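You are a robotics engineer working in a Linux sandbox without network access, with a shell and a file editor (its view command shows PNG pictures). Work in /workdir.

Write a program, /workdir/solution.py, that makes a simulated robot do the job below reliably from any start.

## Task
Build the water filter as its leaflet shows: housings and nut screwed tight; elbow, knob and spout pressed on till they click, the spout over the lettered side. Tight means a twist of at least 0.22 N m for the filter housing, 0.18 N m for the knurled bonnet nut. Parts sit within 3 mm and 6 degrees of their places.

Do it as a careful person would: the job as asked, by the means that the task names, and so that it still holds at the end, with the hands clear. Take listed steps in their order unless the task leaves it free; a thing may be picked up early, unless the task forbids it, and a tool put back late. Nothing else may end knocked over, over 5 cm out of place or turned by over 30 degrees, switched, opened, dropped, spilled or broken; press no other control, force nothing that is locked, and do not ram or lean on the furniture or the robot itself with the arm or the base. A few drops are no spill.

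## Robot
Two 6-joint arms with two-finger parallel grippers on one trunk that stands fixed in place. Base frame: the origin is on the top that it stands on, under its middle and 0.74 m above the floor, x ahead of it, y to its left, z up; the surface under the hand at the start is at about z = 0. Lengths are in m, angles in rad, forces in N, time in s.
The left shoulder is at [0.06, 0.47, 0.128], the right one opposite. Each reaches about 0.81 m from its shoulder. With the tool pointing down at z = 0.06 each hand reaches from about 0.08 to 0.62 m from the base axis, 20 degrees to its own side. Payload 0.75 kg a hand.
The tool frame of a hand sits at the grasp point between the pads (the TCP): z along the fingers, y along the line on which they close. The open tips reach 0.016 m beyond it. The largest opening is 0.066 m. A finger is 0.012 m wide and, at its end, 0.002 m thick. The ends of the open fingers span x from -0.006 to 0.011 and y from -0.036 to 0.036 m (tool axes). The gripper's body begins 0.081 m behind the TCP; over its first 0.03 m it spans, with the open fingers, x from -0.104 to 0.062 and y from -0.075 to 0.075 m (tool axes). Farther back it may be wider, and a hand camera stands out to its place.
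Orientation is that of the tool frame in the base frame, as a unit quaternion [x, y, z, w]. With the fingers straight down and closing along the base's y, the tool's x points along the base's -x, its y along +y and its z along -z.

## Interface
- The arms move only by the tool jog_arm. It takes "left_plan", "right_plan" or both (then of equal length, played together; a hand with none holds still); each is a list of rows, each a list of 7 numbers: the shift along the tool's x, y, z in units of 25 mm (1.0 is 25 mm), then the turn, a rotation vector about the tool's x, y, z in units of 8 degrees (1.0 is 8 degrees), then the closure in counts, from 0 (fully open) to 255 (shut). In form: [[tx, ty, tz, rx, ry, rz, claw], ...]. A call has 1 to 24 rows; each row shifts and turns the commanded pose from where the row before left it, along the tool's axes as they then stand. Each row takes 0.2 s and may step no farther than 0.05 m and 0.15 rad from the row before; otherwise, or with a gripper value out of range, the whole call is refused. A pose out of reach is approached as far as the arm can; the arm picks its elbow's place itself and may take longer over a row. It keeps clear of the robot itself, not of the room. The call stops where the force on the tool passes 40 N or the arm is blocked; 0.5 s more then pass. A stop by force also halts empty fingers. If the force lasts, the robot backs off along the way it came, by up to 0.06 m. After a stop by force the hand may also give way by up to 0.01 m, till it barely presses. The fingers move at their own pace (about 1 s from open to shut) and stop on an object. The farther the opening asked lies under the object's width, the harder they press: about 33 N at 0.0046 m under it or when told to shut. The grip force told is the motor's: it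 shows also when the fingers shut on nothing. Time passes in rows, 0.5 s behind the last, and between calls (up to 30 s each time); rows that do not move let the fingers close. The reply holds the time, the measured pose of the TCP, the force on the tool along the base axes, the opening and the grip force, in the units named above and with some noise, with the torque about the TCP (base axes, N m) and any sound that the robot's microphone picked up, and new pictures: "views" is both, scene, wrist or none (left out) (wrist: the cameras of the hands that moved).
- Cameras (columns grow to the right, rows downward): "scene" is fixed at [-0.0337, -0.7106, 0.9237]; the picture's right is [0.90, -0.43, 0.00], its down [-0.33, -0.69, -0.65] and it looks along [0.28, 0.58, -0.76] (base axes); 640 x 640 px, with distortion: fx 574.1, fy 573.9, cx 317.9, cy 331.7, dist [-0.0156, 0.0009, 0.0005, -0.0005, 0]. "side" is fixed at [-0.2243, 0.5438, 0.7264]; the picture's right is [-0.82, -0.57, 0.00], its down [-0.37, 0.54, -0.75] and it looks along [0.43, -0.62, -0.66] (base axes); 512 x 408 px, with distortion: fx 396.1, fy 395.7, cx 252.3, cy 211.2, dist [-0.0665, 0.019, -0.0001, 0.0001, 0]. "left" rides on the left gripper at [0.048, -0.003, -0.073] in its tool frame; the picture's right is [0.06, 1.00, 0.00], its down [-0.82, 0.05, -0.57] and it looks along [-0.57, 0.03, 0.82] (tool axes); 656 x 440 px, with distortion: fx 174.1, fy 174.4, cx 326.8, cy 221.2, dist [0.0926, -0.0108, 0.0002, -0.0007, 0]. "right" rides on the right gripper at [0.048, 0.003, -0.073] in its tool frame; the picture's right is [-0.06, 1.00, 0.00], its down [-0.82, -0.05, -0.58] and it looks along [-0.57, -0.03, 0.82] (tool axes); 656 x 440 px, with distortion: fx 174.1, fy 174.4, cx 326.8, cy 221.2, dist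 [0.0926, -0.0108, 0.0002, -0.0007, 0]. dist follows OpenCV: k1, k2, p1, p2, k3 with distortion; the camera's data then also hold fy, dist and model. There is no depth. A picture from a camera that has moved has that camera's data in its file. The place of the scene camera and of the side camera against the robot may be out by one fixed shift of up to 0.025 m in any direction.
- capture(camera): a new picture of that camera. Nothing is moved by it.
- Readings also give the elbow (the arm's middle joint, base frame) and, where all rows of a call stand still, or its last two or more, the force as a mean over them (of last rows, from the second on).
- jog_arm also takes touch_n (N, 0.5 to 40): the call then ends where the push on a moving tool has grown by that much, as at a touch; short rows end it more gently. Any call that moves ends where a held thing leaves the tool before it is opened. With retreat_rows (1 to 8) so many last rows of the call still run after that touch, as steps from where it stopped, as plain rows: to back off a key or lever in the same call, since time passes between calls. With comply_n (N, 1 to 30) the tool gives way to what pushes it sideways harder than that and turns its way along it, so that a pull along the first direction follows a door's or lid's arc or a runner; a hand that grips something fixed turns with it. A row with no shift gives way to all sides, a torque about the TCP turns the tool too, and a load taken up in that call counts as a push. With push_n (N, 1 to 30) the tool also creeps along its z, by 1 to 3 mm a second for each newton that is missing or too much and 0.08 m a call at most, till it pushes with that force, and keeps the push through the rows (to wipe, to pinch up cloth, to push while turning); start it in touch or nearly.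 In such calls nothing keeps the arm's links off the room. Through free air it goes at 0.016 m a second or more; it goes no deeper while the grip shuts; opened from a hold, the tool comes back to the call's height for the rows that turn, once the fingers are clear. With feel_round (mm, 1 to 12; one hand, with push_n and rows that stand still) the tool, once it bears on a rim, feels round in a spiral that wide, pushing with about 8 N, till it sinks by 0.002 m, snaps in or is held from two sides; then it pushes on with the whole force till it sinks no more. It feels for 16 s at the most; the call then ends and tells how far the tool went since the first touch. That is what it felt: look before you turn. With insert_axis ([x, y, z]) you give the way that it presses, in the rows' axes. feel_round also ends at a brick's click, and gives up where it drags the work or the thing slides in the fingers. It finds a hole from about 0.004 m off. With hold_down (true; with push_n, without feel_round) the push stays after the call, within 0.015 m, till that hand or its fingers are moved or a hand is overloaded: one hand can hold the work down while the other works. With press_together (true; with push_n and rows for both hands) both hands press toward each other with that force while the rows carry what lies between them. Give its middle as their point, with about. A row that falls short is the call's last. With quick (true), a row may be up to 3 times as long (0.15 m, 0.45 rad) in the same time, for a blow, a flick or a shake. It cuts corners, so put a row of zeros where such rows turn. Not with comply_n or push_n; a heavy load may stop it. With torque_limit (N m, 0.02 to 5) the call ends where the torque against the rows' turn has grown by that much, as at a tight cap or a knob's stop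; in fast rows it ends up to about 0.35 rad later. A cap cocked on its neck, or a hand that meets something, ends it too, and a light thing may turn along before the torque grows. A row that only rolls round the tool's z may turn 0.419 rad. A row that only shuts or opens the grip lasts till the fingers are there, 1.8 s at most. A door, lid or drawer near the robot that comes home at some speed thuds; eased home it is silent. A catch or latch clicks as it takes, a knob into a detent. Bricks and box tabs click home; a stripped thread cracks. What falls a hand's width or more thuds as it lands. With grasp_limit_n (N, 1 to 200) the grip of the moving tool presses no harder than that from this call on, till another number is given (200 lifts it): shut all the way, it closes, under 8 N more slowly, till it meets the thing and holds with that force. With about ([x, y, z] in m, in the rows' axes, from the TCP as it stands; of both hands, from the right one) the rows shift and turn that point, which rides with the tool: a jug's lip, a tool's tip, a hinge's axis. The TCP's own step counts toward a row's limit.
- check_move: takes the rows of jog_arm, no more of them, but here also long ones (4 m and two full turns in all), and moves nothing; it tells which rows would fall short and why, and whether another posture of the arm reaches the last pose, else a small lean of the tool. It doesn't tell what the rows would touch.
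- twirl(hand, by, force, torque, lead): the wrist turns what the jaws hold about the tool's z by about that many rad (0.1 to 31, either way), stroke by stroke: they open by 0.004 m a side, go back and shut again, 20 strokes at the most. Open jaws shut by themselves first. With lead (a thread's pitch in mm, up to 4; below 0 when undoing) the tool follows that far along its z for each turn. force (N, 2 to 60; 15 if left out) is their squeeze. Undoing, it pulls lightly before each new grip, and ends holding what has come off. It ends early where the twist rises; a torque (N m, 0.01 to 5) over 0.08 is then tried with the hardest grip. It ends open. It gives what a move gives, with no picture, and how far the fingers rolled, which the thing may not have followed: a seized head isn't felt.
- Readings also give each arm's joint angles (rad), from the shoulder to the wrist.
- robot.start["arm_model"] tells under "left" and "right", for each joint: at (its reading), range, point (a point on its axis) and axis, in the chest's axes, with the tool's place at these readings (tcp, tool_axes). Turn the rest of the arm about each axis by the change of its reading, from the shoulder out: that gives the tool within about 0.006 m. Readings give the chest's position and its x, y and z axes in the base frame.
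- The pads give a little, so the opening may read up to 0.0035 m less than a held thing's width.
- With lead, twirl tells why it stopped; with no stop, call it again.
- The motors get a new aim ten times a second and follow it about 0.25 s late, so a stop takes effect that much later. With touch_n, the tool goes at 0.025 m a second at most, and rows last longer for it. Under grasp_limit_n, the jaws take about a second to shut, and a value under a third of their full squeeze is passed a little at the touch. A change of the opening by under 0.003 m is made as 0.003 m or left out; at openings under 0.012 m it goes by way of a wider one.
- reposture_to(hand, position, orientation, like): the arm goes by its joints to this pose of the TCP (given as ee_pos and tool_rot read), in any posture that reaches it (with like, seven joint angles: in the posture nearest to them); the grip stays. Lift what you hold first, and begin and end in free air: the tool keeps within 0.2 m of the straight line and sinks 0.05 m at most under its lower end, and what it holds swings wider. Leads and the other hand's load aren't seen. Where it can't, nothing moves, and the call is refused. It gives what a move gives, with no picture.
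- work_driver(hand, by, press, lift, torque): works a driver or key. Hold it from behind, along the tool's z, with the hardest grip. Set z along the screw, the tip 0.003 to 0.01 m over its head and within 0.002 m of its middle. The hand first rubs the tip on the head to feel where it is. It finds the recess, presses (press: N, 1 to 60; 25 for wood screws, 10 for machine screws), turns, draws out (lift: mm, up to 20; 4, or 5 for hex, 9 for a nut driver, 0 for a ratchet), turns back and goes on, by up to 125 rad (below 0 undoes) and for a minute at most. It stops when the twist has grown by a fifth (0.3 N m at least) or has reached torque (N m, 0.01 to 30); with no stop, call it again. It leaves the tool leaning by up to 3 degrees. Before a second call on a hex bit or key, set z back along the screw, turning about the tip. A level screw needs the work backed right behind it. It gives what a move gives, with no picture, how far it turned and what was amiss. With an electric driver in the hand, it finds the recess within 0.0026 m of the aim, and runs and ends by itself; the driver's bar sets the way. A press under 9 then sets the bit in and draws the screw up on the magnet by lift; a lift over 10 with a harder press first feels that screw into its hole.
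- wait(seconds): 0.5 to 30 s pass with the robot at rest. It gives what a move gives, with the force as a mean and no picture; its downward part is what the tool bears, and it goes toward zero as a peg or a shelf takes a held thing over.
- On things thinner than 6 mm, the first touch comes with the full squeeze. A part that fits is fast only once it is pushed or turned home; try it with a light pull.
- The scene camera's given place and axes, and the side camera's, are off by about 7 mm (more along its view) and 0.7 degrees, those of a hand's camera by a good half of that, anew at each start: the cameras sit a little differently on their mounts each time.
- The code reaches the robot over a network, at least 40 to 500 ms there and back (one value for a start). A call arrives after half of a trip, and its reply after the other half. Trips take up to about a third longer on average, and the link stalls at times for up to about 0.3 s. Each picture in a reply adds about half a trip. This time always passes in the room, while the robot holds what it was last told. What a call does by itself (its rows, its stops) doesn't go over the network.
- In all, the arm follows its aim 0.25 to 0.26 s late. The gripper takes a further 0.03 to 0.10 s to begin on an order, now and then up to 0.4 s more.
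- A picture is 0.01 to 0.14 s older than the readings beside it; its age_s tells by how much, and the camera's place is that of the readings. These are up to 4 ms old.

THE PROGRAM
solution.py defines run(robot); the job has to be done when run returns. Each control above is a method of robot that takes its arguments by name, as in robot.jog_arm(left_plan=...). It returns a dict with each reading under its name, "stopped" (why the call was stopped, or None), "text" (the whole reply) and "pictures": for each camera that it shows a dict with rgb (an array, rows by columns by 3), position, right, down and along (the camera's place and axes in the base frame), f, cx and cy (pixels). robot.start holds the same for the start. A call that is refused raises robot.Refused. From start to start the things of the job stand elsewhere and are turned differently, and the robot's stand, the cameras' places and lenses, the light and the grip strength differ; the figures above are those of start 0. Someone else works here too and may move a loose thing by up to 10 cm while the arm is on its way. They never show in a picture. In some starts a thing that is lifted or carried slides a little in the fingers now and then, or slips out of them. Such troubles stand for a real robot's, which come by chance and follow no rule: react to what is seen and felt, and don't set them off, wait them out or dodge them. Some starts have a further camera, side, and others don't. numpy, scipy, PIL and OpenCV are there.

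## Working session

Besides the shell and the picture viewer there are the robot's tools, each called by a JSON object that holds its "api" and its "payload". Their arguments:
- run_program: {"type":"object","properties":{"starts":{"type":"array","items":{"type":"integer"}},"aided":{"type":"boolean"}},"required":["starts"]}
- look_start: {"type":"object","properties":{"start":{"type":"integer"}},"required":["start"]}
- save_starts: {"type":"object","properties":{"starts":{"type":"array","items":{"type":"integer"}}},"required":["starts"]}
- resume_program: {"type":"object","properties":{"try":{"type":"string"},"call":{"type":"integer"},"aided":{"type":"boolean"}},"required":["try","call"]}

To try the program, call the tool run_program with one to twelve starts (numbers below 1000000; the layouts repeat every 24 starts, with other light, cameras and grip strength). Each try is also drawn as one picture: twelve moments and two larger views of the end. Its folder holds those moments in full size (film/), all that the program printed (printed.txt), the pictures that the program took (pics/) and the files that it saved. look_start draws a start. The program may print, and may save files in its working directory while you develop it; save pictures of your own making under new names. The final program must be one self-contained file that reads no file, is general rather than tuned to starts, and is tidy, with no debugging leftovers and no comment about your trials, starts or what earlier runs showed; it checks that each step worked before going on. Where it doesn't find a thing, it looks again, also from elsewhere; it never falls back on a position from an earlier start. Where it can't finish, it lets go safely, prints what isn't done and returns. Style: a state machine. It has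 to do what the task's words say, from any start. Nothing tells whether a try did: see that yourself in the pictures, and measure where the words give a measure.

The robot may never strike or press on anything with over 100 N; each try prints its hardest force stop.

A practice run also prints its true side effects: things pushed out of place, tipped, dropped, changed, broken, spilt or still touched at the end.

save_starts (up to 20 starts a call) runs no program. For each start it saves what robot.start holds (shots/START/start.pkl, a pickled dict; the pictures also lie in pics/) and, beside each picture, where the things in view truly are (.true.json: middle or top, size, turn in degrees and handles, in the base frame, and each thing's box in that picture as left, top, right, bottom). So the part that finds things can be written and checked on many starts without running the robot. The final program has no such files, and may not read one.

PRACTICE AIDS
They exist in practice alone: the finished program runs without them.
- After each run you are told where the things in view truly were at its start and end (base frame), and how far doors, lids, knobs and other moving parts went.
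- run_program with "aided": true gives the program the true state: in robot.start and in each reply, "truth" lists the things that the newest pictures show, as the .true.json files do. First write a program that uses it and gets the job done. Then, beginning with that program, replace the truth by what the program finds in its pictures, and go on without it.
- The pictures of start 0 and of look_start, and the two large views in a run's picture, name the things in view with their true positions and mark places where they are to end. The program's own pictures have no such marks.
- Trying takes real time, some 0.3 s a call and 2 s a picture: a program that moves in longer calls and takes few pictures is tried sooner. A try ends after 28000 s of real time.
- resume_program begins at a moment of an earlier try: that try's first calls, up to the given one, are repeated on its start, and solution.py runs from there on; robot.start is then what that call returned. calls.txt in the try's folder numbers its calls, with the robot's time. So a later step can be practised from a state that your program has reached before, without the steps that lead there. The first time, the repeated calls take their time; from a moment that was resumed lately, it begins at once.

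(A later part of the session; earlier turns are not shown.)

```bash
cd /workdir && cat src/c_vision.py
```

```text
# ------------------------------------------------------------------ vision

EDGE_NOISE = 0.5                                           # pixels
VIEW_NOISE = np.array([0.3 * MM] * 3 + [0.0015] * 3)       # what calibration leaves in a camera's pose


def ramp(value, low, high):
    return np.clip((value - low) / (high - low), 0, 1)


def colour_map(rgb, colour):
    """How much each pixel has the named colour, from 0 to 1."""
    red, green, blue = cv2.split(cv2.GaussianBlur(rgb.astype(np.float32), (0, 0), 0.8))

    def over(a, b):
        return (a - b) / (a + b + 20)

    warmth = over(red, blue)
    return {
        "blue": lambda: ramp(-warmth, 0.12, 0.28),
        "glass": lambda: ramp(-warmth, -0.05, 0.08),
        "red": lambda: ramp(over(red, green), 0.2, 0.35),
        "green": lambda: ramp(over(green, np.maximum(red, blue)), 0.02, 0.14),
        "brass": lambda: ramp(over(green, blue), 0.2, 0.4),
        "brown": lambda: ramp(over(red, green), 0.08, 0.16),
        "pale": lambda: ramp(warmth, 0.2, 0.08) * ramp(green, 50, 90),
        "grey": lambda: ramp(abs(warmth + 0.04), 0.2, 0.1) * ramp(green, 200, 150),
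        "black": lambda: ramp(green, 90, 50),
    }[colour]()


class View:
    """One picture of a hand camera, with the readings that place it."""

    def __init__(self, picture, arm):
        self.arm, self.joints, self.gap, self.rgb = arm, arm.joints, arm.gap, picture["rgb"]
        left, _, right = np.linalg.svd(np.c_[picture["right"], picture["down"], picture["along"]])
        self.mount = inverse(arm.forward(arm.joints)) @ pose(picture["position"], left @ right)
        self.focus = np.array([picture["f"], picture.get("fy", picture["f"])])
        self.centre = np.array([picture["cx"], picture["cy"]])
        self.distortion = picture.get("dist", [0] * 5)
        lab = cv2.cvtColor(self.rgb.astype(np.float32) / 255, cv2.COLOR_RGB2Lab)
        self.lab = cv2.GaussianBlur(lab * np.float32([1, 1.5, 1.5]), (0, 0), 0.6)
        self.free = self.beside_fingers()
        self.maps = {}

    def tool(self):
        return self.arm.tool(self.joints)

    def camera_in_tool(self):
        error = self.arm.errors[6:12]
        return pose(self.mount[:3, 3] + error[:3], turn(error[3:]) @ self.mount[:3, :3])

    def camera(self):
        return self.tool() @ self.camera_in_tool()

    def pixels(self, points):
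        """Where points given in the camera's axes lie in the picture."""
        depth = np.maximum(points[..., 2], 1e-4)
        a, b = points[..., 0] / depth, points[..., 1] / depth
        k1, k2, p1, p2, k3 = self.distortion
        square = np.minimum(a * a + b * b, 5)
        gain = 1 + square * (k1 + square * (k2 + square * k3)) + np.clip(2 * (p1 * b + p2 * a), -0.1, 0.1)
        return np.stack([a * gain + p2 * square, b * gain + p1 * square], -1) * self.focus + self.centre

    def beside_fingers(self):
        covered = np.zeros(self.rgb.shape[:2], np.uint8)
        for side in (-1, 1):
            corners = carry(inverse(self.camera_in_tool()), finger_corners(self.gap, side))
            for piece in (corners[:8], corners[4:]):
                pixels = np.clip(self.pixels(piece), -2000, 2000).round().astype(np.int32)
                cv2.fillConvexPoly(covered, cv2.convexHull(pixels), 1)
        return 1 - cv2.dilate(covered, np.ones((7, 7))).astype(np.float32)

    def edge_map(self, blur):
        """The direction of the edges as (cos, sin) of twice its angle, shorter where they are faint."""
        if blur not in self.maps:
            smooth = cv2.GaussianBlur(self.lab, (0, 0), 0.6)
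            gx, gy = cv2.Sobel(smooth, -1, 1, 0) / 8, cv2.Sobel(smooth, -1, 0, 1) / 8
            xx, xy, yy = (gx * gx).sum(2), (gx * gy).sum(2), (gy * gy).sum(2)
            weight = self.free / (xx + yy + 6)
            self.maps[blur] = cv2.GaussianBlur(np.dstack([(xx - yy) * weight, 2 * xy * weight, self.free]),
                                               (0, 0), blur)
        return self.maps[blur]

    def colour_map(self, colour):
        if colour not in self.maps:
            self.maps[colour] = colour_map(self.rgb, colour) * self.free
        return self.maps[colour]

    def nearest_edges(self, pixels, normals, reach):
        """How far along each normal the likeliest edge lies, and how strong it is."""
        steps = np.arange(-reach - 1, reach + 1.01, 0.5)
        lines = pixels[:, None] + steps[:, None] * normals[:, None]
        across = (normals[:, ::-1] * [1, -1])[:, None]
        profile = sum(sample(self.lab, lines + s * across, cv2.INTER_CUBIC) for s in (-1, 0, 1)) / 3
        slope = norm(profile[:, 2:] - profile[:, :-2])
        before, here, after, steps = slope[:, :-2], slope[:, 1:-1], slope[:, 2:], steps[2:-2]
        strength = here * ((here >= before) & (here > after) & (here > 0.8))
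        offsets = steps + np.clip((before - after) / np.minimum(before - 2 * here + after, -1e-6), -1, 1) / 4
        best = (strength / (strength + 4) * np.exp(-2 * (steps / reach) ** 2)).argmax(1)
        rows = np.arange(len(best))
        return offsets[rows, best], strength[rows, best]


def sample(image, pixels, method=cv2.INTER_LINEAR):
    return cv2.remap(image, pixels.astype(np.float32), None, method)


def unhidden(points, place, eye, others):
    points = carry(place, points)
    points = points + unit(eye - points) * 1.5 * MM
    seen = np.ones(len(points), bool)
    for other in others:
        seen &= ~other.hides(points, eye)
    return seen


def trace(view, shape, place, others):
    """The outline as the view should show it: points, their pixels, normals and weights."""
    camera = view.camera()
    points, tangents = shape.outline(carry(inverse(place), camera[:3, 3]))
    seen = unhidden(points, place, camera[:3, 3], others)
    points, tangents, into = points[seen], tangents[seen], inverse(camera) @ place
    pixels = view.pixels(carry(into, points))
    along = (view.pixels(carry(into, points + tangents / 100)) - pixels) * 100
    return points, pixels, unit(along)[:, ::-1] * [-1, 1], np.minimum(norm(along) / 3, 1)


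def match(view, shape, place, shifts, others=(), blur=1.0):
    """For each shift of the place: sums of edge match, its weight, colour match and its weight."""
    camera = view.camera()
    into, moves = inverse(camera) @ place, (shifts @ camera[:3, :3])[:, None].astype(np.float32)
    sums = np.zeros((4, len(shifts)))
    points, _, normals, weights = trace(view, shape, place, others)
    if len(points):
        found = sample(view.edge_map(blur), view.pixels(carry(into, points).astype(np.float32) + moves))
        nx, ny = normals.T
        sums[0] = found[..., 0] @ (weights * (nx * nx - ny * ny)) + found[..., 1] @ (weights * 2 * nx * ny)
        sums[1] = found[..., 2] @ weights
    points, colours = shape.patches(carry(inverse(place), camera[:3, 3]))
    seen = unhidden(points, place, camera[:3, 3], others)
    for colour in set(colours[seen]):
        pixels = view.pixels(carry(into, points[seen & (colours == colour)]).astype(np.float32) + moves)
        sums[2] += sample(view.colour_map(colour), pixels).sum(1)
        sums[3] += sample(view.free, pixels).sum(1)
    return sums


def likeness(views, shape, place, shifts=np.zeros((1, 3)), others=(), blur=1.0):
    """How well the pictures show the shape at each shift of the place, from 0 to 1."""
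    edges, length, colour, area = sum(match(view, shape, place, shifts, others, blur) for view in views)
    if not any(solid.colour for solid in shape.solids):
        return edges / (length + 5)
    return edges / (length + 5) * (0.2 + 0.8 * colour / (area + 1))


def evidence(view, shape, place, frame, others, reach):
    """What a view tells of a twist of the shape in the frame: information matrix and vector."""
    points, pixels, normals, weights = trace(view, shape, place, others)
    if not len(points):
        return np.zeros((6, 6)), np.zeros(6)
    offsets, strength = view.nearest_edges(pixels, normals, reach)
    weights = weights * sample(view.free, pixels[None])[0] * strength / (strength + 3)
    weights = weights / (1 + (offsets / (0.3 * reach)) ** 2) / EDGE_NOISE ** 2
    into, points = inverse(view.camera()) @ frame, carry(inverse(frame) @ place, points)
    slopes = np.array([((view.pixels(carry(into @ from_twist(step), points)) - pixels) * normals).sum(1)
                       for step in np.eye(6) * 1e-5]) / 1e-5
    information, pull = (slopes * weights) @ slopes.T, slopes @ (weights * offsets)
    eye = inverse(into)[:3, 3]
    lever = np.eye(6)
    lever[:3, 3:] = np.cross(eye, np.eye(3)).T
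    noise = (lever * VIEW_NOISE ** 2) @ lever.T
    depth = (points.mean(0) - eye) * 0.2 / max(norm(pixels - pixels.mean(0)).mean(), 1)    # blur alters sizes
    noise[:3, :3] += np.outer(depth, depth)
    damping = np.linalg.inv(np.eye(6) + information @ noise)
    return damping @ information, damping @ pull


def fit(views, shape, place, slack, others=(), frame=None, start=None, reaches=(4, 3, 2, 2, 2)):
    """Moves the shape onto the pictures' edges; gives its place and the information on it.

    slack is how far it is expected to lie from the given place, in MM and degrees
    along the axes of the frame. The search begins at start, if that is given.
    """
    frame = pose(place[:3, 3]) if frame is None else frame
    local, prior = inverse(frame) @ place, np.diag((np.array(slack) * np.repeat([MM, DEG], 3)) ** -2.0)
    moved = frame if start is None else start @ inverse(local)
    for reach in reaches:
        parts = [evidence(view, shape, moved @ local, moved, others, reach) for view in views]
        information = sum(part[0] for part in parts)
        pull = sum(part[1] for part in parts) - prior @ to_twist(inverse(frame) @ moved)
        moved = moved @ from_twist(np.linalg.solve(information + prior, pull))
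    return from_twist(to_twist(moved @ local)), information


def sketch(view, shape, place):
    """The shape's outline drawn onto the edges that this view shows, so that the thing can be known again."""
    points, pixels, normals, weights = trace(view, shape, place, ())
    offsets, strength = view.nearest_edges(pixels, normals, 4)
    into = inverse(view.camera()) @ place
    across = np.c_[normals, 0 * offsets] * carry(into, points)[:, 2:] / view.focus[0]
    weights = weights * sample(view.free, pixels[None])[0] * ramp(strength, 1, 5)
    return Shape(Wires(points + (across * offsets[:, None]) @ into[:3, :3],
                       (np.cross(Z, across) * 3 * weights[:, None]) @ into[:3, :3]))


def grid(span, step, first=X, second=Y):
    steps = np.arange(-round(span / step), round(span / step) + 1) * step
    return (steps[:, None, None] * first + steps[:, None] * second).reshape(-1, 3)


def slide(views, shape, places, shifts, others=(), blur=1.0):
    """The best shift of each of the places, as (likeness, place), best first."""
    found = []
    for place in places:
        scores = likeness(views, shape, place, shifts, others, blur)
        found.append((scores.max(), pose(shifts[scores.argmax()]) @ place))
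    return sorted(found, key=lambda item: -item[0])
```

```bash
cd /workdir && cat src/d_arm.py
```

```text
# -------------------------------------------------------------------- arms

UPPER_ARM, FOREARM, HAND = np.array([0.05955, 0, 0.3]), 0.3, 0.19973
STRETCH = 0.597                                            # the farthest the wrist is sent from the shoulder
LOWEST = np.array([-3.0, -1.75, 0.25, -1.5, -1.8, -3.02])
HIGHEST = np.array([3.0, 1.2, 3.03, 1.5, 2.17, 3.02])
STEERING = np.array([0.25, 0, 0, 1, 1, 0])                 # each joint's share in small sideways steps
STIFFNESS = np.array([120, 265, 260, 100, 100, 20])        # N m per rad
ERROR_SPREAD = np.array([25, 20, 20, 45, 40, 60, 3, 3, 7, 7, 7, 7, 3, 3, 2, 4, 4, 4]) * 0.001
OPENING = 0.066
FINGERTIP = 0.016
PINCH = np.array([0.002, 0, 0.013])                        # where the pads bear, in the tool's axes


class Trouble(Exception):
    """A step did not go as planned."""


class Dropped(Trouble):
    """The part is no longer in the fingers."""


class Arm:
    """One arm: its kinematics, the errors of its readings and its moves."""

    def __init__(self, robot, name):
        self.robot, self.name = robot, name
        self.side = 1 if name == "left" else -1
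        self.shoulder = np.array([0.06, 0.47 * self.side, 0.128])
        self.errors = np.zeros(18)    # joint offsets, twist of the camera's mount, twist of the stand
        self.read(robot.start)
        self.aim = raised(self.forward(self.joints), 6.5 * MM)    # the commanded pose, under which the arm hangs
        if norm(to_twist(inverse(self.aim) @ pose(axes=pointing(0)))[3:]) < 3 * DEG:
            self.aim[:3, :3] = pointing(0)
        self.trim = np.zeros(6)       # what the last moves have shown the aim to lack
        self.claw = 0.0
        self.heard = ""

    def read(self, reply):
        axes = Rotation.from_quat(reply[self.name + "_tool_rot"]).as_matrix()
        self.joints = self.backward(pose(reply[self.name + "_ee_pos"], axes))
        self.gap = reply[self.name + "_finger_gap"]
        self.squeeze = reply[self.name + "_finger_force"]
        self.force = np.array(reply[self.name + "_wrist_force"])
        self.torque = np.array(reply[self.name + "_wrist_torque"])

    def links(self, joints):
        """Elbow, wrist and tool pose for these joint angles, as the readings have them."""
        axes = turn(Z * joints[0]) @ turn(Y * joints[1])
        elbow = self.shoulder + axes @ UPPER_ARM
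        axes = axes @ turn(Y * joints[2])
        wrist = elbow + axes[:, 2] * FOREARM
        axes = axes @ turn(Z * joints[3]) @ turn(Y * joints[4]) @ turn(Z * joints[5])
        return elbow, wrist, pose(wrist + axes[:, 2] * HAND, axes)

    def forward(self, joints):
        return self.links(joints)[2]

    def backward(self, tool):
        """The joint angles of a tool pose, as the readings have it."""
        wrist = tool[:3, 3] - tool[:3, 2] * HAND - self.shoulder
        upper, crook = norm(UPPER_ARM), np.arctan2(UPPER_ARM[0], UPPER_ARM[2])
        bend = np.arccos(np.clip((wrist @ wrist - upper ** 2 - FOREARM ** 2) / (2 * upper * FOREARM), -1, 1))
        waist = np.arctan2(wrist[1], wrist[0])
        lift = (np.arctan2(norm(wrist[:2]), wrist[2]) - crook
                - np.arctan2(FOREARM * np.sin(bend), upper + FOREARM * np.cos(bend)))
        rest = (turn(Z * waist) @ turn(Y * (lift + bend + crook))).T @ tool[:3, :3]
        sign = 1 if rest[0, 2] >= 0 else -1
        return np.array([waist, lift, bend + crook, np.arctan2(sign * rest[1, 2], sign * rest[0, 2]),
                         sign * np.arccos(np.clip(rest[2, 2], -1, 1)),
                         np.arctan2(sign * rest[2, 1], -sign * rest[2, 0])])

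    def tool(self, joints=None):
        """Where the tool truly is at these readings."""
        joints = self.joints if joints is None else joints
        return from_twist(self.errors[12:]) @ self.forward(joints + self.errors[:6])

    def overreach(self, tool):
        return norm(tool[:3, 3] - tool[:3, 2] * HAND - self.shoulder) - STRETCH

    def joints_for(self, tool):
        joints = self.backward(inverse(from_twist(self.errors[12:])) @ tool) - self.errors[:6]
        joints[5] = wrap(joints[5])
        return joints

    def reaches(self, tool):
        joints = self.joints_for(tool)
        return self.overreach(tool) <= 0 and (joints >= LOWEST).all() and (joints <= HIGHEST).all()

    def nearest(self, tool):
        """Joint angles for the pose; where it is out of reach, for one nearer the shoulder."""
        inward = unit((self.shoulder - tool[:3, 3]) * [1, 1, 0])
        for _ in range(30):
            if self.overreach(tool) <= 0:
                break
            tool = pose(inward * (self.overreach(tool) + 0.2 * MM)) @ tool
        return np.clip(self.joints_for(tool), LOWEST, HIGHEST)

    def line(self, start, end, step):
        """Joint angles along the straight way between two tool poses."""
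        twist = to_twist(inverse(start) @ end)
        count = int(max(norm(twist[:3]) / step, norm(twist[3:]) / 0.1)) + 1
        return [self.nearest(start @ from_twist(twist * (k + 1) / count)) for k in range(count)]

    def between(self, start, end):
        """Joint angles from one posture to another, a row's length apart."""
        count = 1
        while True:
            way = list(np.linspace(start, end, count + 1))
            tools = [self.forward(joints) for joints in way]
            steps = np.array([to_twist(inverse(a) @ b) for a, b in zip(tools, tools[1:])])
            excess = max(norm(steps[:, :3]).max() / 0.03, norm(steps[:, 3:]).max() / 0.115)
            if excess <= 1:
                return way[1:]
            count = max(count + 1, int(count * excess))

    def send(self, aims, rest=0, look=False, **options):
        """Plays tool poses as rows. Gives the view if it looks, else why it stopped."""
        aims = list(aims) + [aims[-1] if aims else self.aim] * rest
        while aims:
            batch, aims = aims[:24], aims[24:]
            rows = [(to_twist(inverse(a) @ b) / np.repeat([0.025, 8 * DEG], 3)).tolist() + [self.claw]
                    for a, b in zip([self.aim] + batch, batch)]
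            if look and not aims:
                options["views"] = "wrist"
            reply = self.robot.jog_arm(**{self.name + "_plan": rows}, **options)
            self.aim = batch[-1]
            self.absorb(reply)
            if reply["stopped"]:
                if "left the tool" in reply["stopped"]:
                    raise Dropped("it left the fingers")
                raise Trouble(reply["stopped"])
        return View(reply["pictures"][self.name], self) if look else None

    def absorb(self, reply):
        self.read(reply)
        self.heard += reply.get("heard") or ""
        if reply["stopped"] or "out of reach" in reply["text"]:
            self.aim = self.forward(self.joints)

    def levers(self, joints, point):
        """How a point of the tool moves with each joint."""
        places = np.array([carry(self.tool(joints + step), point) for step in np.eye(7, 6) * 1e-5])
        return (places[:6] - places[6]).T / 1e-5

    def softness(self, joints):
        """How far each joint sags under the arm's weight, and how far friction holds it back."""
        elbow, wrist, tool = self.links(joints)
        outward = turn(Z * joints[0])[:, 0]
        elbow, wrist, hand = (np.array([elbow, wrist, (wrist + tool[:3, 3]) / 2]) - self.shoulder) @ outward
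        load = 0.3 * elbow + 0.2 * wrist + 0.5 * hand
        return (np.array([0, 47 * load, 22 * (hand - elbow), 0, 60 * (hand - wrist), 0]) * 0.001,
                np.array([2, 2 + 32 * abs(load), 7.2, 2, 3.8, 2.5]) * 0.001)

    def follow(self, way, push=0, **options):
        """Goes through joint angles, aiming ahead by sag, friction and a downward push in N."""
        aims, at = [], self.joints
        for joints in way:
            moving = np.sign(joints - at) * (abs(joints - at) > 0.0003)
            sag, friction = self.softness(joints)
            windup = self.levers(joints, Z * FINGERTIP)[2] * push / STIFFNESS if push else 0
            aims.append(joints - sag + moving * friction - windup + self.trim)
            at = joints
        aims = self.between(self.backward(self.aim), aims[0]) + aims[1:]
        view = self.send([self.forward(joints) for joints in aims], **options)
        if not push:
            self.trim = np.clip(self.trim + 0.4 * np.clip(at - self.joints, -0.015, 0.015), -0.025, 0.025)
        return view

    def move(self, tool, step=8 * MM, **options):
        return self.follow(self.line(self.tool(), tool, step), **options)

    def nudge(self, point, aside, down, **options):
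        """Lowers a point of the tool a little and steers it by the wrist, whose joints stick least."""
        joints = self.backward(raised(self.forward(self.joints), -down))
        return self.follow([joints + STEERING * (np.linalg.pinv(self.levers(joints, point)[:2] * STEERING) @ aside)],
                           **options)

    def set_opening(self, gap):
        """The opening that the fingers take during the next move."""
        self.claw = float(np.clip(255 * (1 - gap / OPENING), 0, 255))

    def look(self):
        return self.send([], rest=1, look=True)
```

```bash
cd /workdir && cat src/e_calibration.py src/f_room.py dev/hooks.py dev/lib.py dev/res.py dev/ed.py dev/sn.py dev/nt.sh dev/_resume.py dev/_x.py
```

```text
# ------------------------------------------------------------- calibration


class Sighting:
    """Where one view has the base or its own fingers, in the camera's axes, and how surely."""

    def __init__(self, view, shape, place, slack):
        place, information = fit([view], shape, place, slack, frame=place, reaches=(9, 7, 5, 4, 3, 2, 2))
        values, vectors = np.linalg.eigh((information + information.T) / 2)
        self.view, self.shape, self.sureness = view, shape, (vectors * np.sqrt(abs(values))).T
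        self.seen = inverse(view.camera()) @ place
        in_sight = match(view, shape, place, np.zeros((1, 3)))[1, 0]
        self.score = likeness([view], shape, place)[0] * min(in_sight / (100 if shape is SHAPES["base"] else 1), 1)

    def misfit(self, base):
        place = self.view.tool() if self.shape is OPEN_FINGERS else base
        return self.sureness @ to_twist(inverse(self.view.camera() @ self.seen) @ place)


def best_sighting(view, shape, guesses, shifts, slack):
    """The likeliest sighting near the guessed places, as a list that is empty if none convinces."""
    tries = [Sighting(view, shape, place, slack) for _, place in slide([view], shape, guesses, shifts, blur=2.0)[:3]]
    best = max(tries, key=lambda sighting: sighting.score)
    return [best] if best.score > 0.33 else []


def sight_base(view, base, doubt):
    """Looks for the base near its expected place; a doubt of 2 suits an arm not yet calibrated."""
    steps = range(-doubt, doubt + 1)
    guesses = [raised(base, up * 0.011) @ spun(about * 4 * DEG) for up in steps for about in steps]
    return best_sighting(view, SHAPES["base"], guesses, grid(0.005 + 0.02 * doubt, 5 * MM), (30, 30, 20, 4, 4, 8))


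def sight_fingers(views):
    """The open fingers stand out in the median of a camera's pictures."""
    view = copy.copy(views[0])
    view.lab, view.free, view.maps = np.median([v.lab for v in views], axis=0), np.ones_like(view.free), {}
    tool = view.tool()
    return best_sighting(view, OPEN_FINGERS, [tool @ pose(Z * z * MM) for z in range(-15, 16, 5)],
                         grid(10 * MM, MM, tool[:3, 0], tool[:3, 1]), (5, 5, 8, 1, 1, 1))


def adjust(arms, sightings, base):
    """Sets the arms' errors so that all sightings agree; gives the place of the base."""

    def placed(values):
        for arm, errors in zip(arms, values[3:].reshape(len(arms), -1)):
            arm.errors = errors * ERROR_SPREAD
        return pose([values[0], values[1], 0]) @ spun(values[2])

    def misfits(values):
        place = placed(values)
        each = [sighting.misfit(place) for sighting in sightings]
        return np.concatenate([values[:3] - start[:3], values[3:]] + [e / (1 + e @ e / 16) ** 0.35 for e in each])

    start = np.concatenate([base[:2, 3], [heading(base)]] + [arm.errors / ERROR_SPREAD for arm in arms])
    return placed(least_squares(misfits, start, x_scale="jac", max_nfev=20, ftol=1e-4).x)


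def calibrate(arms, views, base):
    """Finds the errors of both arms from their views, in rounds that search ever closer."""
    fingers = [s for arm in arms for s in sight_fingers([view for view in views if view.arm is arm])]
    base, best = adjust(arms, fingers, base), {}
    for doubt in (2, 1, 0):
        for view in views:
            view.free, view.maps = view.beside_fingers(), {}
            if view not in best or doubt == 0:
                best.update({view: sighting for sighting in sight_base(view, base, doubt)})
        if doubt == 2:
            best = {s.view: s for arm in arms
                    for s in sorted((s for s in best.values() if s.view.arm is arm), key=lambda s: -s.score)[:4]}
        base = adjust(arms, fingers + list(best.values()), base)
        note("chi", np.round([norm(s.misfit(base)) for s in fingers + list(best.values())], 1))  #D
        best = {view: sighting for view, sighting in best.items() if norm(sighting.misfit(base)) < 7}
    if any(sum(view.arm is arm for view in best) < 3 for arm in arms):
        raise Trouble("the base is not seen clearly enough")
    return adjust(arms, fingers + list(best.values()), base)
# ------------------------------------------------------------------- room

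HAND_BOXES = ((-25, 25, 75, -105, -81), (-104, -50, 22, -140, -92), (-50, 30, 28, -190, -105),
              (25, 62, 17, -110, -66))    # rail, far camera, motor, near camera: x, half y and z in MM
ROOMY = 0.025


def hand_points(gap):
    """Points all over the hand, in the tool's axes."""
    points = []
    for side in (-1, 1):
        corners = finger_corners(gap, side)
        for level in np.vstack([np.linspace(corners[:4], corners[4:8], 8), corners[None, 8:]]):
            points += [level, (level + level[[1, 3, 0, 2]]) / 2]
    for x0, x1, y, z0, z1 in HAND_BOXES:
        lines = [np.linspace(a, b, int((b - a) / 18) + 2) for a, b in ((x0, x1), (-y, y), (z0, z1))]
        points.append(np.stack(np.meshgrid(*lines), -1).reshape(-1, 3) * MM)
    return np.vstack(points)


def arm_points(arm, joints, on_tool):
    """The points that ride on the tool, then eight along the middle of the forearm."""
    elbow, wrist, _ = arm.links(joints)
    return np.vstack([carry(arm.tool(joints), on_tool), np.linspace(elbow, wrist, 8)])


class Room:
    """What is known to stand on the table, and ways for the arms that keep clear of it."""

    def __init__(self, arms, things):
        self.arms, self.things = arms, things
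        self.floor = 0.14    # till the table is surveyed, things this tall may stand anywhere

    def around(self, *left_out):
        return [thing for thing in self.things if thing.place is not None and thing not in left_out]

    def clearance(self, arm, way, gap, left_out=(), load=None, alone=False):
        """For each posture of the way, how far hand, load and forearm stay from everything."""
        on_tool = hand_points(gap)
        spare = 8 * MM * ramp(on_tool[:, 2], -0.03, FINGERTIP)    # fingertips are meant to come close
        if load is not None:
            on_tool, spare = np.vstack([on_tool, load]), np.r_[spare, np.zeros(len(load))]
        points = np.vstack([arm_points(arm, joints, on_tool) for joints in way])
        free = np.minimum(points[:, 2] - self.floor, 0.1)
        for thing in self.around(*left_out):
            near = norm(points - thing.middle()) < thing.shape.radius + 0.07
            if near.any():
                free[near] = np.minimum(free[near], thing.shape.distance(carry(inverse(thing.place), points[near])))
        for other in self.arms:
            if other is not arm and not alone:
                free = np.minimum(free, norm(points - carry(other.tool(), Z * -0.1)) - 0.14)
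        return (free.reshape(len(way), -1) + np.r_[spare, [-0.04] * 8]).min(1)

    def routes(self, arm, goal):
        """Ways to a posture by their corners: the straight one, higher ones, then roundabout ones."""
        start, end = arm.tool(), arm.tool(goal)
        yield [goal]
        for aside in (0, 0.25, -0.25):
            for extra in (0, 0.03, 0.06, 0.1, 0.15):
                level = max(start[2, 3], end[2, 3]) + extra
                up = arm.line(start, raised(start, level - start[2, 3]), 0.03)
                down = arm.line(end, raised(end, level - end[2, 3]), 0.03)[::-1]
                over = [up[-1] * (1 - u) + down[0] * u + [aside, 0, 0, 0, 0, 0] for u in (0.25, 0.75)]
                yield up + over + down + [goal]

    def travel(self, arm, goal, left_out=(), load=None, **options):
        """Takes the arm to a posture by the first way that is clear."""
        gap = arm.gap if load is not None else max(arm.gap, OPENING * (1 - arm.claw / 255))
        ends = self.clearance(arm, [arm.joints, goal], gap, left_out, load) - 2 * MM
        best_margin, best = -np.inf, None
        for corners in self.routes(arm, goal):
            way = [q for a, b in zip([arm.joints] + corners, corners) if norm(b - a) > 1e-3 for q in arm.between(a, b)]
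            way = way or [goal]
            gone = np.cumsum(norm(np.diff([arm.joints] + way, axis=0))) * 0.04
            wanted = np.minimum(ROOMY, np.minimum(ends[0] + gone, ends[1] + gone[-1] - gone))
            free = self.clearance(arm, way, gap, left_out, load)
            margin = (free - wanted).min() + min(free.min() - min(ends.min(), 8 * MM), 0) * 10
            if margin > best_margin + MM:
                best_margin, best = margin, way
            if margin >= -3 * MM:
                break
        note("travel", len(best), "margin", round(best_margin / MM), "ends", np.round(ends / MM))  #D
        if best_margin < -0.09:
            raise Trouble("there is no clear way")
        return arm.follow(best, **options)
# ======== development hooks
import pickle,time,traceback,base64,zlib
np.set_printoptions(suppress=True,linewidth=200,precision=3)
LOG=[];SNAPS=[];CHECK={};NF=None;T0=time.time();N0=0
NAMES={'base':'filter base','rack':'fittings rack','check valve':'green check valve','elbow':'inlet elbow','gasket':'red gasket','sediment cartridge':'pleated sediment cartridge','carbon cartridge':'carbon cartridge','stopper':'cartridge stopper','housing':'filter housing','valve core':'brass valve core','bonnet nut':'knurled bonnet nut','knob':'blue tap knob','collar':'spout collar','spout':'gooseneck spout'}
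def note(*a): print('[%d]'%(len(LOG)-1+N0),*a,file=NF,flush=True)
def log(tag,r):
    d={k:v for k,v in r.items() if k!='pictures'};d['pictures']={c:dict(p) for c,p in r.get('pictures',{}).items()}
    for p in d['pictures'].values(): p['png']=cv2.imencode('.png',p.pop('rgb'))[1]
    d['tag']=tag;LOG.append(d)
    extra=[l for l in r['text'].splitlines() if not l.startswith(('t:','left_','right_','chest','left joints','right joints'))] if tag!='start' else []
    if extra: note('SAID',' | '.join(extra)[:300])
class Proxy:
    def __init__(s,robot): s.robot=robot;s.start=robot.start;s.Refused=robot.Refused;log('start',s.start)
    def __getattr__(s,n):
        def f(**k):
            r=getattr(s.robot,n)(**k);log(n,r);LOG[-1]['args']=k;return r
        return f
def truths(kind,last=False):
    out=[]
    for e in LOG[::-1]:
        for t in e.get('truth') or []:
            if t['name']==NAMES[kind] and all(norm(np.subtract(t['centre'],o['centre']))>.02 for o in out): out.append(t)
        if last and e['pictures']: break
    return out
def tplace(kind,t):
    off={'elbow':[7.5,0,0],'spout':[0,20.5,0]}.get(kind,[0,0,0])
    return pose([*t['centre'][:2],t['foot_top_z'][0]])@spun(t['yaw']*DEG)@pose(np.array(off)*MM)
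def truth_place(job,kind): return tplace(kind,truths(kind)[0])
def truth_survey(job):
    used={};d=job.base.place@inverse(truth_place(job,'base'));d=pose((job.base.place-truth_place(job,'base'))[:3,3])
    for p in job.loose:
        k=used[p.kind]=used.get(p.kind,-1)+1;p.place=d@tplace(p.kind,truths(p.kind)[k]);p.place[2,3]={'gasket':.012,'elbow':.011,'stopper':.013,'spout':.008}.get(p.kind,0)
    s=[p.place for p in job.loose if p.kind=='stopper'];job.rack.place=s[0].copy();job.rack.place[:3,3]=(s[0]+s[1])[:3,3]/2*[1,1,0];job.rack.place=job.rack.place@pose(-X*.01)
def snap(job,view,tag):
    SNAPS.append(dict(i=len(LOG)-1,arm=view.arm.name,errors=view.arm.errors.copy(),tag=tag,part=job.room.things.index(job.part),things=[(t.kind,t.place) for t in job.room.things]))
    b=truths('base');p=truths(job.part.kind,True)
    if b and p and job.part.place is not None:
        t=min(p,key=lambda t:norm(t['centre']-job.part.middle()));B=tplace('base',b[0])
        note('  TRUE',tag,np.round(carry(inverse(B),np.array(t['centre']))/MM,1),t['foot_top_z'],'yaw',t['yaw']-b[0]['yaw'],'tilt',t['tilt'],'| mine',np.round(carry(inverse(job.base.place),job.part.middle())/MM,1),'| base',b[0]['centre'][:2],b[0]['yaw'])
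def freeze(job):
    T=job.room.things
    def enc(v):
        if isinstance(v,Thing): return ('T',T.index(v))
        if isinstance(v,Arm): return ('A',job.arms.index(v))
        if isinstance(v,Step): return ('S',STEPS.index(v))
        if isinstance(v,View): return ('V',None)
        if isinstance(v,list): return ('L',[enc(x) for x in v if not isinstance(x,View)])
        if isinstance(v,dict): return ('D',[(enc(a),enc(b)) for a,b in v.items()])
        return ('V',copy.deepcopy(v))
    return dict(job={k:enc(v) for k,v in vars(job).items() if k not in('room','robot')},floor=job.room.floor,places=[t.place for t in T],arms=[{k:enc(v) for k,v in vars(a).items() if k not in('robot','heard')} for a in job.arms])
def thaw(job,c):
    T=job.room.things
    def dec(e):
        k,v=e
        return T[v] if k=='T' else job.arms[v] if k=='A' else STEPS[v] if k=='S' else [dec(x) for x in v] if k=='L' else {dec(a):dec(b) for a,b in v} if k=='D' else v
    for k,v in c['job'].items(): setattr(job,k,dec(v))
    for t,p in zip(T,c['places']): t.place=p
    for a,d in zip(job.arms,c['arms']): vars(a).update({k:dec(v) for k,v in d.items()})
    job.room.floor=c['floor'];return getattr(job,c['state'])
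class Halt(BaseException): pass
def halt(job,name): return False
def checkpoint(job,state):
    CHECK[len(LOG)-1+N0]=dict(freeze(job),state=state.__name__);note('==',state.__name__,job.step.kind if job.step else '','t',LOG[-1].get('t'),'real',round(time.time()-T0))
    if halt(job,state.__name__): raise Halt
RESUME=None
def main(job,state): job.run(state)
def run(robot):
    global NF,N0
    NF=open('notes.txt','w');job=Job(Proxy(robot));state=None
    try:
        if RESUME: N0,c=pickle.loads(zlib.decompress(base64.b64decode(RESUME)));state=thaw(job,c)
        main(job,state)
    except Halt: pass
    except Exception: note(traceback.format_exc());print(traceback.format_exc()[-70:])
    finally: pickle.dump(LOG,open('log.pkl','wb'));pickle.dump(dict(snaps=SNAPS,check=CHECK),open('snaps.pkl','wb'))
import sys,glob,types,time
from ut import *
for _f in sorted(glob.glob('/workdir/src/?_*.py')): exec(compile(open(_f).read(),_f,'exec'))
def note(*a): print(*a)
def mkarms(e): r=types.SimpleNamespace(start=e);return {n:Arm(r,n) for n in('left','right')}
def mkview(e,arm): arm.read(e);return View(e['pictures'][arm.name],arm)
def overlay(v,things,s=2,crop=None,others=(),mask=True,gamma=1):
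    im=(255*(v.rgb/255.)**gamma).astype(np.uint8)
    if mask: im[cv2.morphologyEx(v.free,cv2.MORPH_GRADIENT,np.ones((2,2)))>0]=(255,255,0)
    im=cv2.resize(im,None,fx=s,fy=s,interpolation=cv2.INTER_CUBIC);c=None
    for k,t in enumerate(things):
        px=trace(v,t.shape,t.place,[o for o in others if o is not t])[1]
        if c is None and len(px): c=(px.min(0)+px.max(0))/2
        for u in px[(abs(px)<2000).all(1)]: cv2.circle(im,tuple(np.round((u+.5)*s*16-8).astype(int)),16,[(255,0,0),(0,255,0),(255,0,255),(0,255,255)][k%4],-1,cv2.LINE_AA,4)
    if crop: im=cv2.getRectSubPix(im,(crop,crop),tuple(map(float,np.clip(c,0,[655,439])*s)))
    return im
def snaps(r,s,rx):
    import re
    d=glob.glob(f'/workdir/runs/{int(r):03d}_start{s}')[0];L=pickle.load(open(d+'/log.pkl','rb'));A=mkarms(L[0])
    for n in pickle.load(open(d+'/snaps.pkl','rb'))['snaps']:
        T=[Thing(*t) for t in n['things']];p=T[n['part']];name=p.kind+' '+n['tag']+' #%d'%n['i']
        if not re.search(rx,name):continue
        a=copy.copy(A[n['arm']]);a.errors=n['errors'];e=L[n['i']]
        for q in e['pictures'].values(): q['rgb']=cv2.imdecode(q['png'],1)
        v=mkview(e,a);v.name=name;v.entry=e;yield v,p,[t for t in T if t.place is not None]
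"""python dev/res.py RUN START CALL [state] -> dev/_resume.py"""
import sys,glob,pickle,zlib,base64
d=glob.glob(f'/workdir/runs/{int(sys.argv[1]):03d}_start{sys.argv[2]}')[0];n=int(sys.argv[3]);c=pickle.load(open(d+'/snaps.pkl','rb'))['check'][n]
if len(sys.argv)>4:c['state']=sys.argv[4]
open('/workdir/dev/_resume.py','w').write('RESUME=%r\n'%base64.b64encode(zlib.compress(pickle.dumps((n,c)))));print(d,c['state'])
def sub(f,a,b):
    import glob
    f=glob.glob('/workdir/src/%s_*.py'%f)[0] if len(f)==1 else f
    t=open(f).read();assert t.count(a)==1,(f,a,t.count(a));open(f,'w').write(t.replace(a,b))
def cut(f,a,z,b):
    """replaces from a up to (not including) z"""
    import glob
    f=glob.glob('/workdir/src/%s_*.py'%f)[0] if len(f)==1 else f
    t=open(f).read();assert t.count(a)==1,(f,a,t.count(a));i=t.index(a);j=t.index(z,i+len(a)) if z else len(t);open(f,'w').write(t[:i]+b+t[j:])
"""python sn.py RUN START 'regex of kind+tag' [scale crop cols]"""
from lib import *
import re
d=glob.glob(f'/workdir/runs/{int(sys.argv[1]):03d}_start{sys.argv[2]}')[0];L=load(sys.argv[1],sys.argv[2]);A=mkarms(L[0]);ims=[]
s,crop,cols=(list(map(int,sys.argv[4:]))+[2,256,6][len(sys.argv)-4:])
for n in pickle.load(open(d+'/snaps.pkl','rb'))['snaps']:
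    T=[Thing(*t) for t in n['things']];p=T[n['part']];name=p.kind+' '+n['tag']
    if not re.search(sys.argv[3],name+' #%d'%n['i']):continue
    a=A[n['arm']];a.errors=n['errors'];v=mkview(L[n['i']],a)
    ims.append(lab(overlay(v,[t for t in(p,T[2]) if t.place is not None],s,crop,[t for t in T if t.place is not None],mask=False,gamma=.8),name[-18:]+' %d'%n['i']))
sheet(ims,min(cols,len(ims)))
#!/bin/bash
# nt.sh RUN START FROM TO [regex] [width]
awk -F'[][]' -v a=$3 -v b=$4 '$2>=a && $2<=b' /workdir/runs/$(printf %03d $1)_start$2/notes.txt | grep -E "${5:-.}" | sed -E 's/\[ +/[/g; s/ +/ /g' | cut -c1-${6:-100}
RESUME=b'eJzVWHlcU8cWBsJWdgEr7i0tQq0iRRQrqQOCgiIq4kaBSgg3hBgIJEEUBAFlUQMuXFqxhbIrdakVH6hEB0S0IlrFDVFwqUVkVxEVVN5NMpNWWgQe9Y93fz8mzJkzZ7455zv3zNwo5RRytIL0cYlTiiDNRDQOz4eU/KPM4AcISJHiAtKL6inakc4KcSRb1VkxjiTiSJGyD0NAUMNLSWclSZfPYK4m2ZrONKqjwuXxqEG2MjWTEunESQZ0pa2etB0mbfWRJSHPlydTFim6kc4a1OBIZ01pqyVttaWtjkxdleUvFBK+1NIOpMy+MiVVXE6KPgwMCQhaZ76KyeMT5gEhXKE/g89nrCNFWqv4BJMXKBDyQ5hCMpkCKNUkRWqBvjKVZGp3saS9og8ZTy4hzZwVnZUlZtlmIhVf4bogQjJJiTWD3JwgG6eJFOnkwoUL5/dQj7RxVhCSPpvto15JOj13QP6ClQ1hhU0w6vw4LROHtuKnr6+ufTShFO6RyUE30ivp3Le8+vgzG1kQttOjilO0vU8piC3SZ94QPhlFl9lrAwXjYptcj6YDhXc+7YCkYMSRUv+qUO2nbFP2RMne2JPe3pkVhRXPeWp0UiexYC2dn8N44ek+jN6BsGK5ItLL+KV7UsZka7psXpQY678tbwerxcJkI+W8wWBV7Q9rpc0GVnpGPbiAfrd/92FOfbsu/dbLSI5YWADROMTjK6P5q3Y9VKbj1XyL9eYqGQyne087rGDEKy3GGI4O3q9q/WE1NSxIsfw2BfsNnt6Vl+yZZEm3vbMo8bvAGID9mV1+9eT84Zvo5UkFj3Yn0+R+nZV5TZxC9dE8sRLSFw8eq3p/WLt78dW7fcSPN5W06TeRX5EcYF6PUa/juWk3FOPVthefWmYZqUzXMn4W5V+tJO5BfD0+T0vp8/hBceCD/rAmqCaXRmy/BEZAJ8fahlagZRF4KCldWzwD+RXJ4WaklzBs7u79s2lyDtw2P7JxTpe+ePHXLyPmdWiKcRz+B6waA82t0bnfuy+kCcQTz3nNrq4wkPMVy7GebcjGnuDD2pgDdKyP5XKsUg6cHAxWzf6wZgwnitZ1ZmJ/wP3RLjFeHzXb9OZrp5Gy1eLwA+Io1T0zs468QByIkvdfFX6RBYybi4eAVas/rDgXco14c57Ge9LTm+/UuarYyjmA5Vjv2mjum85ZlmK8GtbHcqzX4ip5E2QOBqt2f1iHI54myvgIa8IiNb5ndxZjDiQhnhoivcPVExpFRLsN9mud9uicM1o9xUvzTeOtdr4oxrnVNEiskrKpssafCBVIy6yk5gqERJCkqGpIOkEMvpCUFWoRjSr7kjKvIBnw4/sH9bPH7WhvaK/wxu2g2QlzYujfRpPL7DttAZYjPZD5Jo1nqZVJrw0911ietwqoeRpOnZCXKe6FHaIaNMA9ipTZBNeXgrpQurkg/0AJbBORqoDJ4DL4VPlmf/F2AWdP+3v5tlf3FUyesaT0EqB8tIT6CxGpsKizDJ90xAuKVIO4DCYhkB49BpD+74b/5zb+bT2JW/6f8fkF1kQcm30esPk7oLZDG9DLjL2xm+cKbxUpebVMLAesm9H7dRzaoH2XrsYJSi/OM/abrXungtQ9Iz+YtjYLEgV1xy6q2YFlRGvThq5F4EjctaI3VOoIuw4u32ziNCBavQvfx+fanM6e/wmMrddvKe9ok9ubTO6+xf35EpZDrIfH4y8t79rEugHft/8yc9Vatde3gjbXKt/Ja64AHeS/mW56jOKYUhCdGvnr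pDVXoIdbySRdSi8W+W/Sh+LGa05HwfFpzNW/jVoC4g6xNhRX08Ah5L//nIpwsPH7ccj+Y6P4clB8NRA+96WL3BwpfDi+Dii+8Qif2X2NFSPmHQV+KL7MXvEtvHuwW+QxsFL+LnxdtxrXaM6/B621nGOIlkagi/Ct27swfMOIMlAm9KlgtTTC00kNERK9jQifybrKxw8Ts8FFNePEU59Mg05zK0dWuLnK8W2ZVWdtzBu6/7DfkB/hMIQv7aFT/CF2OZiN/MaW+RGEInwTxz/I++F5HlyJ/MaT+REeRfh28T77vTBs6PiyEf/aEf+w/8y0LKKUKP9t6MW/GITP5bjBLWFSNjiB+DcH8a8A4VOLLqzbeX/o8VWZs6mzjNcMVx6v0NvnXguw/xY4TxRNpfy3g6M/+4B7LXz0R1rGaUpvK8LXXfvDCV3Kf2bZ0aETwudDJ5Cfpn/cCRQifFtHelp5NQwdH6uP91+tC6HuaVj2t/zA/Nv6PPhC8I5seX6sQHHG+CbcdtNXqR/YkWwg/AvqxT+FxFWGiUQ5mNeLf/j9fCpj1nn9jjyI38tsxD+Mj713wleNDf8CPuQ/LsJphPB5XhU+2EjFl4P8NxfhzEH4VC4nu3Go+K5A/luMcOL8qMmeF1W0IGvI+DwR75RkPJTnx/SUsOolVH7UI96RMh7K33+OZ8fMGUXlhzPi3ccyHsrzw00zZ2LL3KHjC1/8qbBKsw6qmQYsGm3XLLcXwGTZbYvZB5AcYj087nWTu5l2pOK91zddWV2Fvetv8/RHnn8k3JDXX6yHx2OOG11zT778N3z4aP1v4dv59rFYbvdVkvGwgz3X5MdirIfHr6edDBp35OZ7x2d9+/m5lXWZwE8FrlXq/tOuQWnIt0FjT2A5xHp4PEls7xnEvfTe49vX+cr7erXuLw19n6+snRaZ5JvW9onvVf7jKhefqAHlB8GmUad86bfQQEYAQd0oRMpcgiWUXaD8fSUSyedQkbqAzQvh+hL8f7wr0WKlWzKSfWk6CAwPOt4LM6xDUErwDUaV4PN5fME/mtCXmdgeunGK9634WDisbMZHGyqEsMtOT7nhoRB0TF8ltn6dCtRHXPxskQsBplh5tNS8yIXZXgfqJ7NC4OH5rmlHmD5gR8z9ppE/uQGG+a9FGZwQ+Ng4tHpvlS28rp89v7TLA9CeTH/ycooxTCoZ2ZKbugw2X3WtvxJgCvbU5tQsT2fDGfU/7DhJ9waC5/yr6rOmQgydw/MPFP4zdFUZdIutnmu3VOY9g0FWSxvjmy8DkyTaEjOvDtBpMOO+mUEa1Ax/5r42/CWYTi7zOKhHK0GmaX4MyQ3UERz6w9tus/UCSqQmCA4hiDBCKj6WKnl2Sy64LB6fSbwzAizpUw9lv0q2U6XPMLyWqpDHp0y/00TZMzPPbafKYbg0ijnodxMOIo3hH9DPhdkrzeqkr81dqLH6yoWK7U2QOPGUPqYnFTI7Ju0v+7IMJN37srhG1ARH+YfaWdveBQFh+9qq5qXD9bZxmVubssDVHN7P8bnZYL3ruDOW+uuBQBRhceZlG8wPc9iiR6sc8IVZyO8DKo6YRUu7SvEZd8D4eJuG+GgUGO6UPbf6egrU5aa26hxjwoZPDQtGPo8DzGrzExcLwzAZlJlcRqgkNnhJ6hpN5RDHWFFBgcogFb6/H1uSQhwTqUB6+6Z6ptLegLMHvp09nCl9TMeZM+31L+N/SnUHp9WrPnu89mv4yagFNzOq+ICe7F164HocjH76xON+VgIQm6p7KNJzAVt/ydQqnSjwkeLO8TdivECZa+e9mOBQ+MiSnjjmkzD4oMORldCzDtjucrM8UsSClT47to79yhgo7jVM99q1DIzKWA9OaLiA9sTM3fzrbmDF3Scr50EmuNbs+KuazVQM27oP2DgGKtPOPl/zohLsrfzgt8LOWugYt9jFylXBNt8xSfW1fSLQjNpik/n7CxBeRNxJMelEMeAAqdm/JA3HTib5MyYc+34cvluaWWNtL1RKHgWULAa2aAnnfqajBAEyM+fQbz7euFsf0//yUbJRZ3KPUxaosjBpWUbxe37kuKrfzZOBUcvzNcF+l8G24KdVlhLen15ooD8iC5Ye/Tw8sJwEemr2WSUlNTCA9c2Z7wxISI9UVy9qSIaZrZr+d1+1QW43m4h4MNA84Xj0E6GSz8XH/B+rgjeXHUZ0hvMAK/zs7QhOJDTaUJ+r80UwYCVEi2ZG8IHpgyK9VnMBNsvsHY8QQqQiEDKEhOR7HJcRSIbEkeb/Bfwkwhc='
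```

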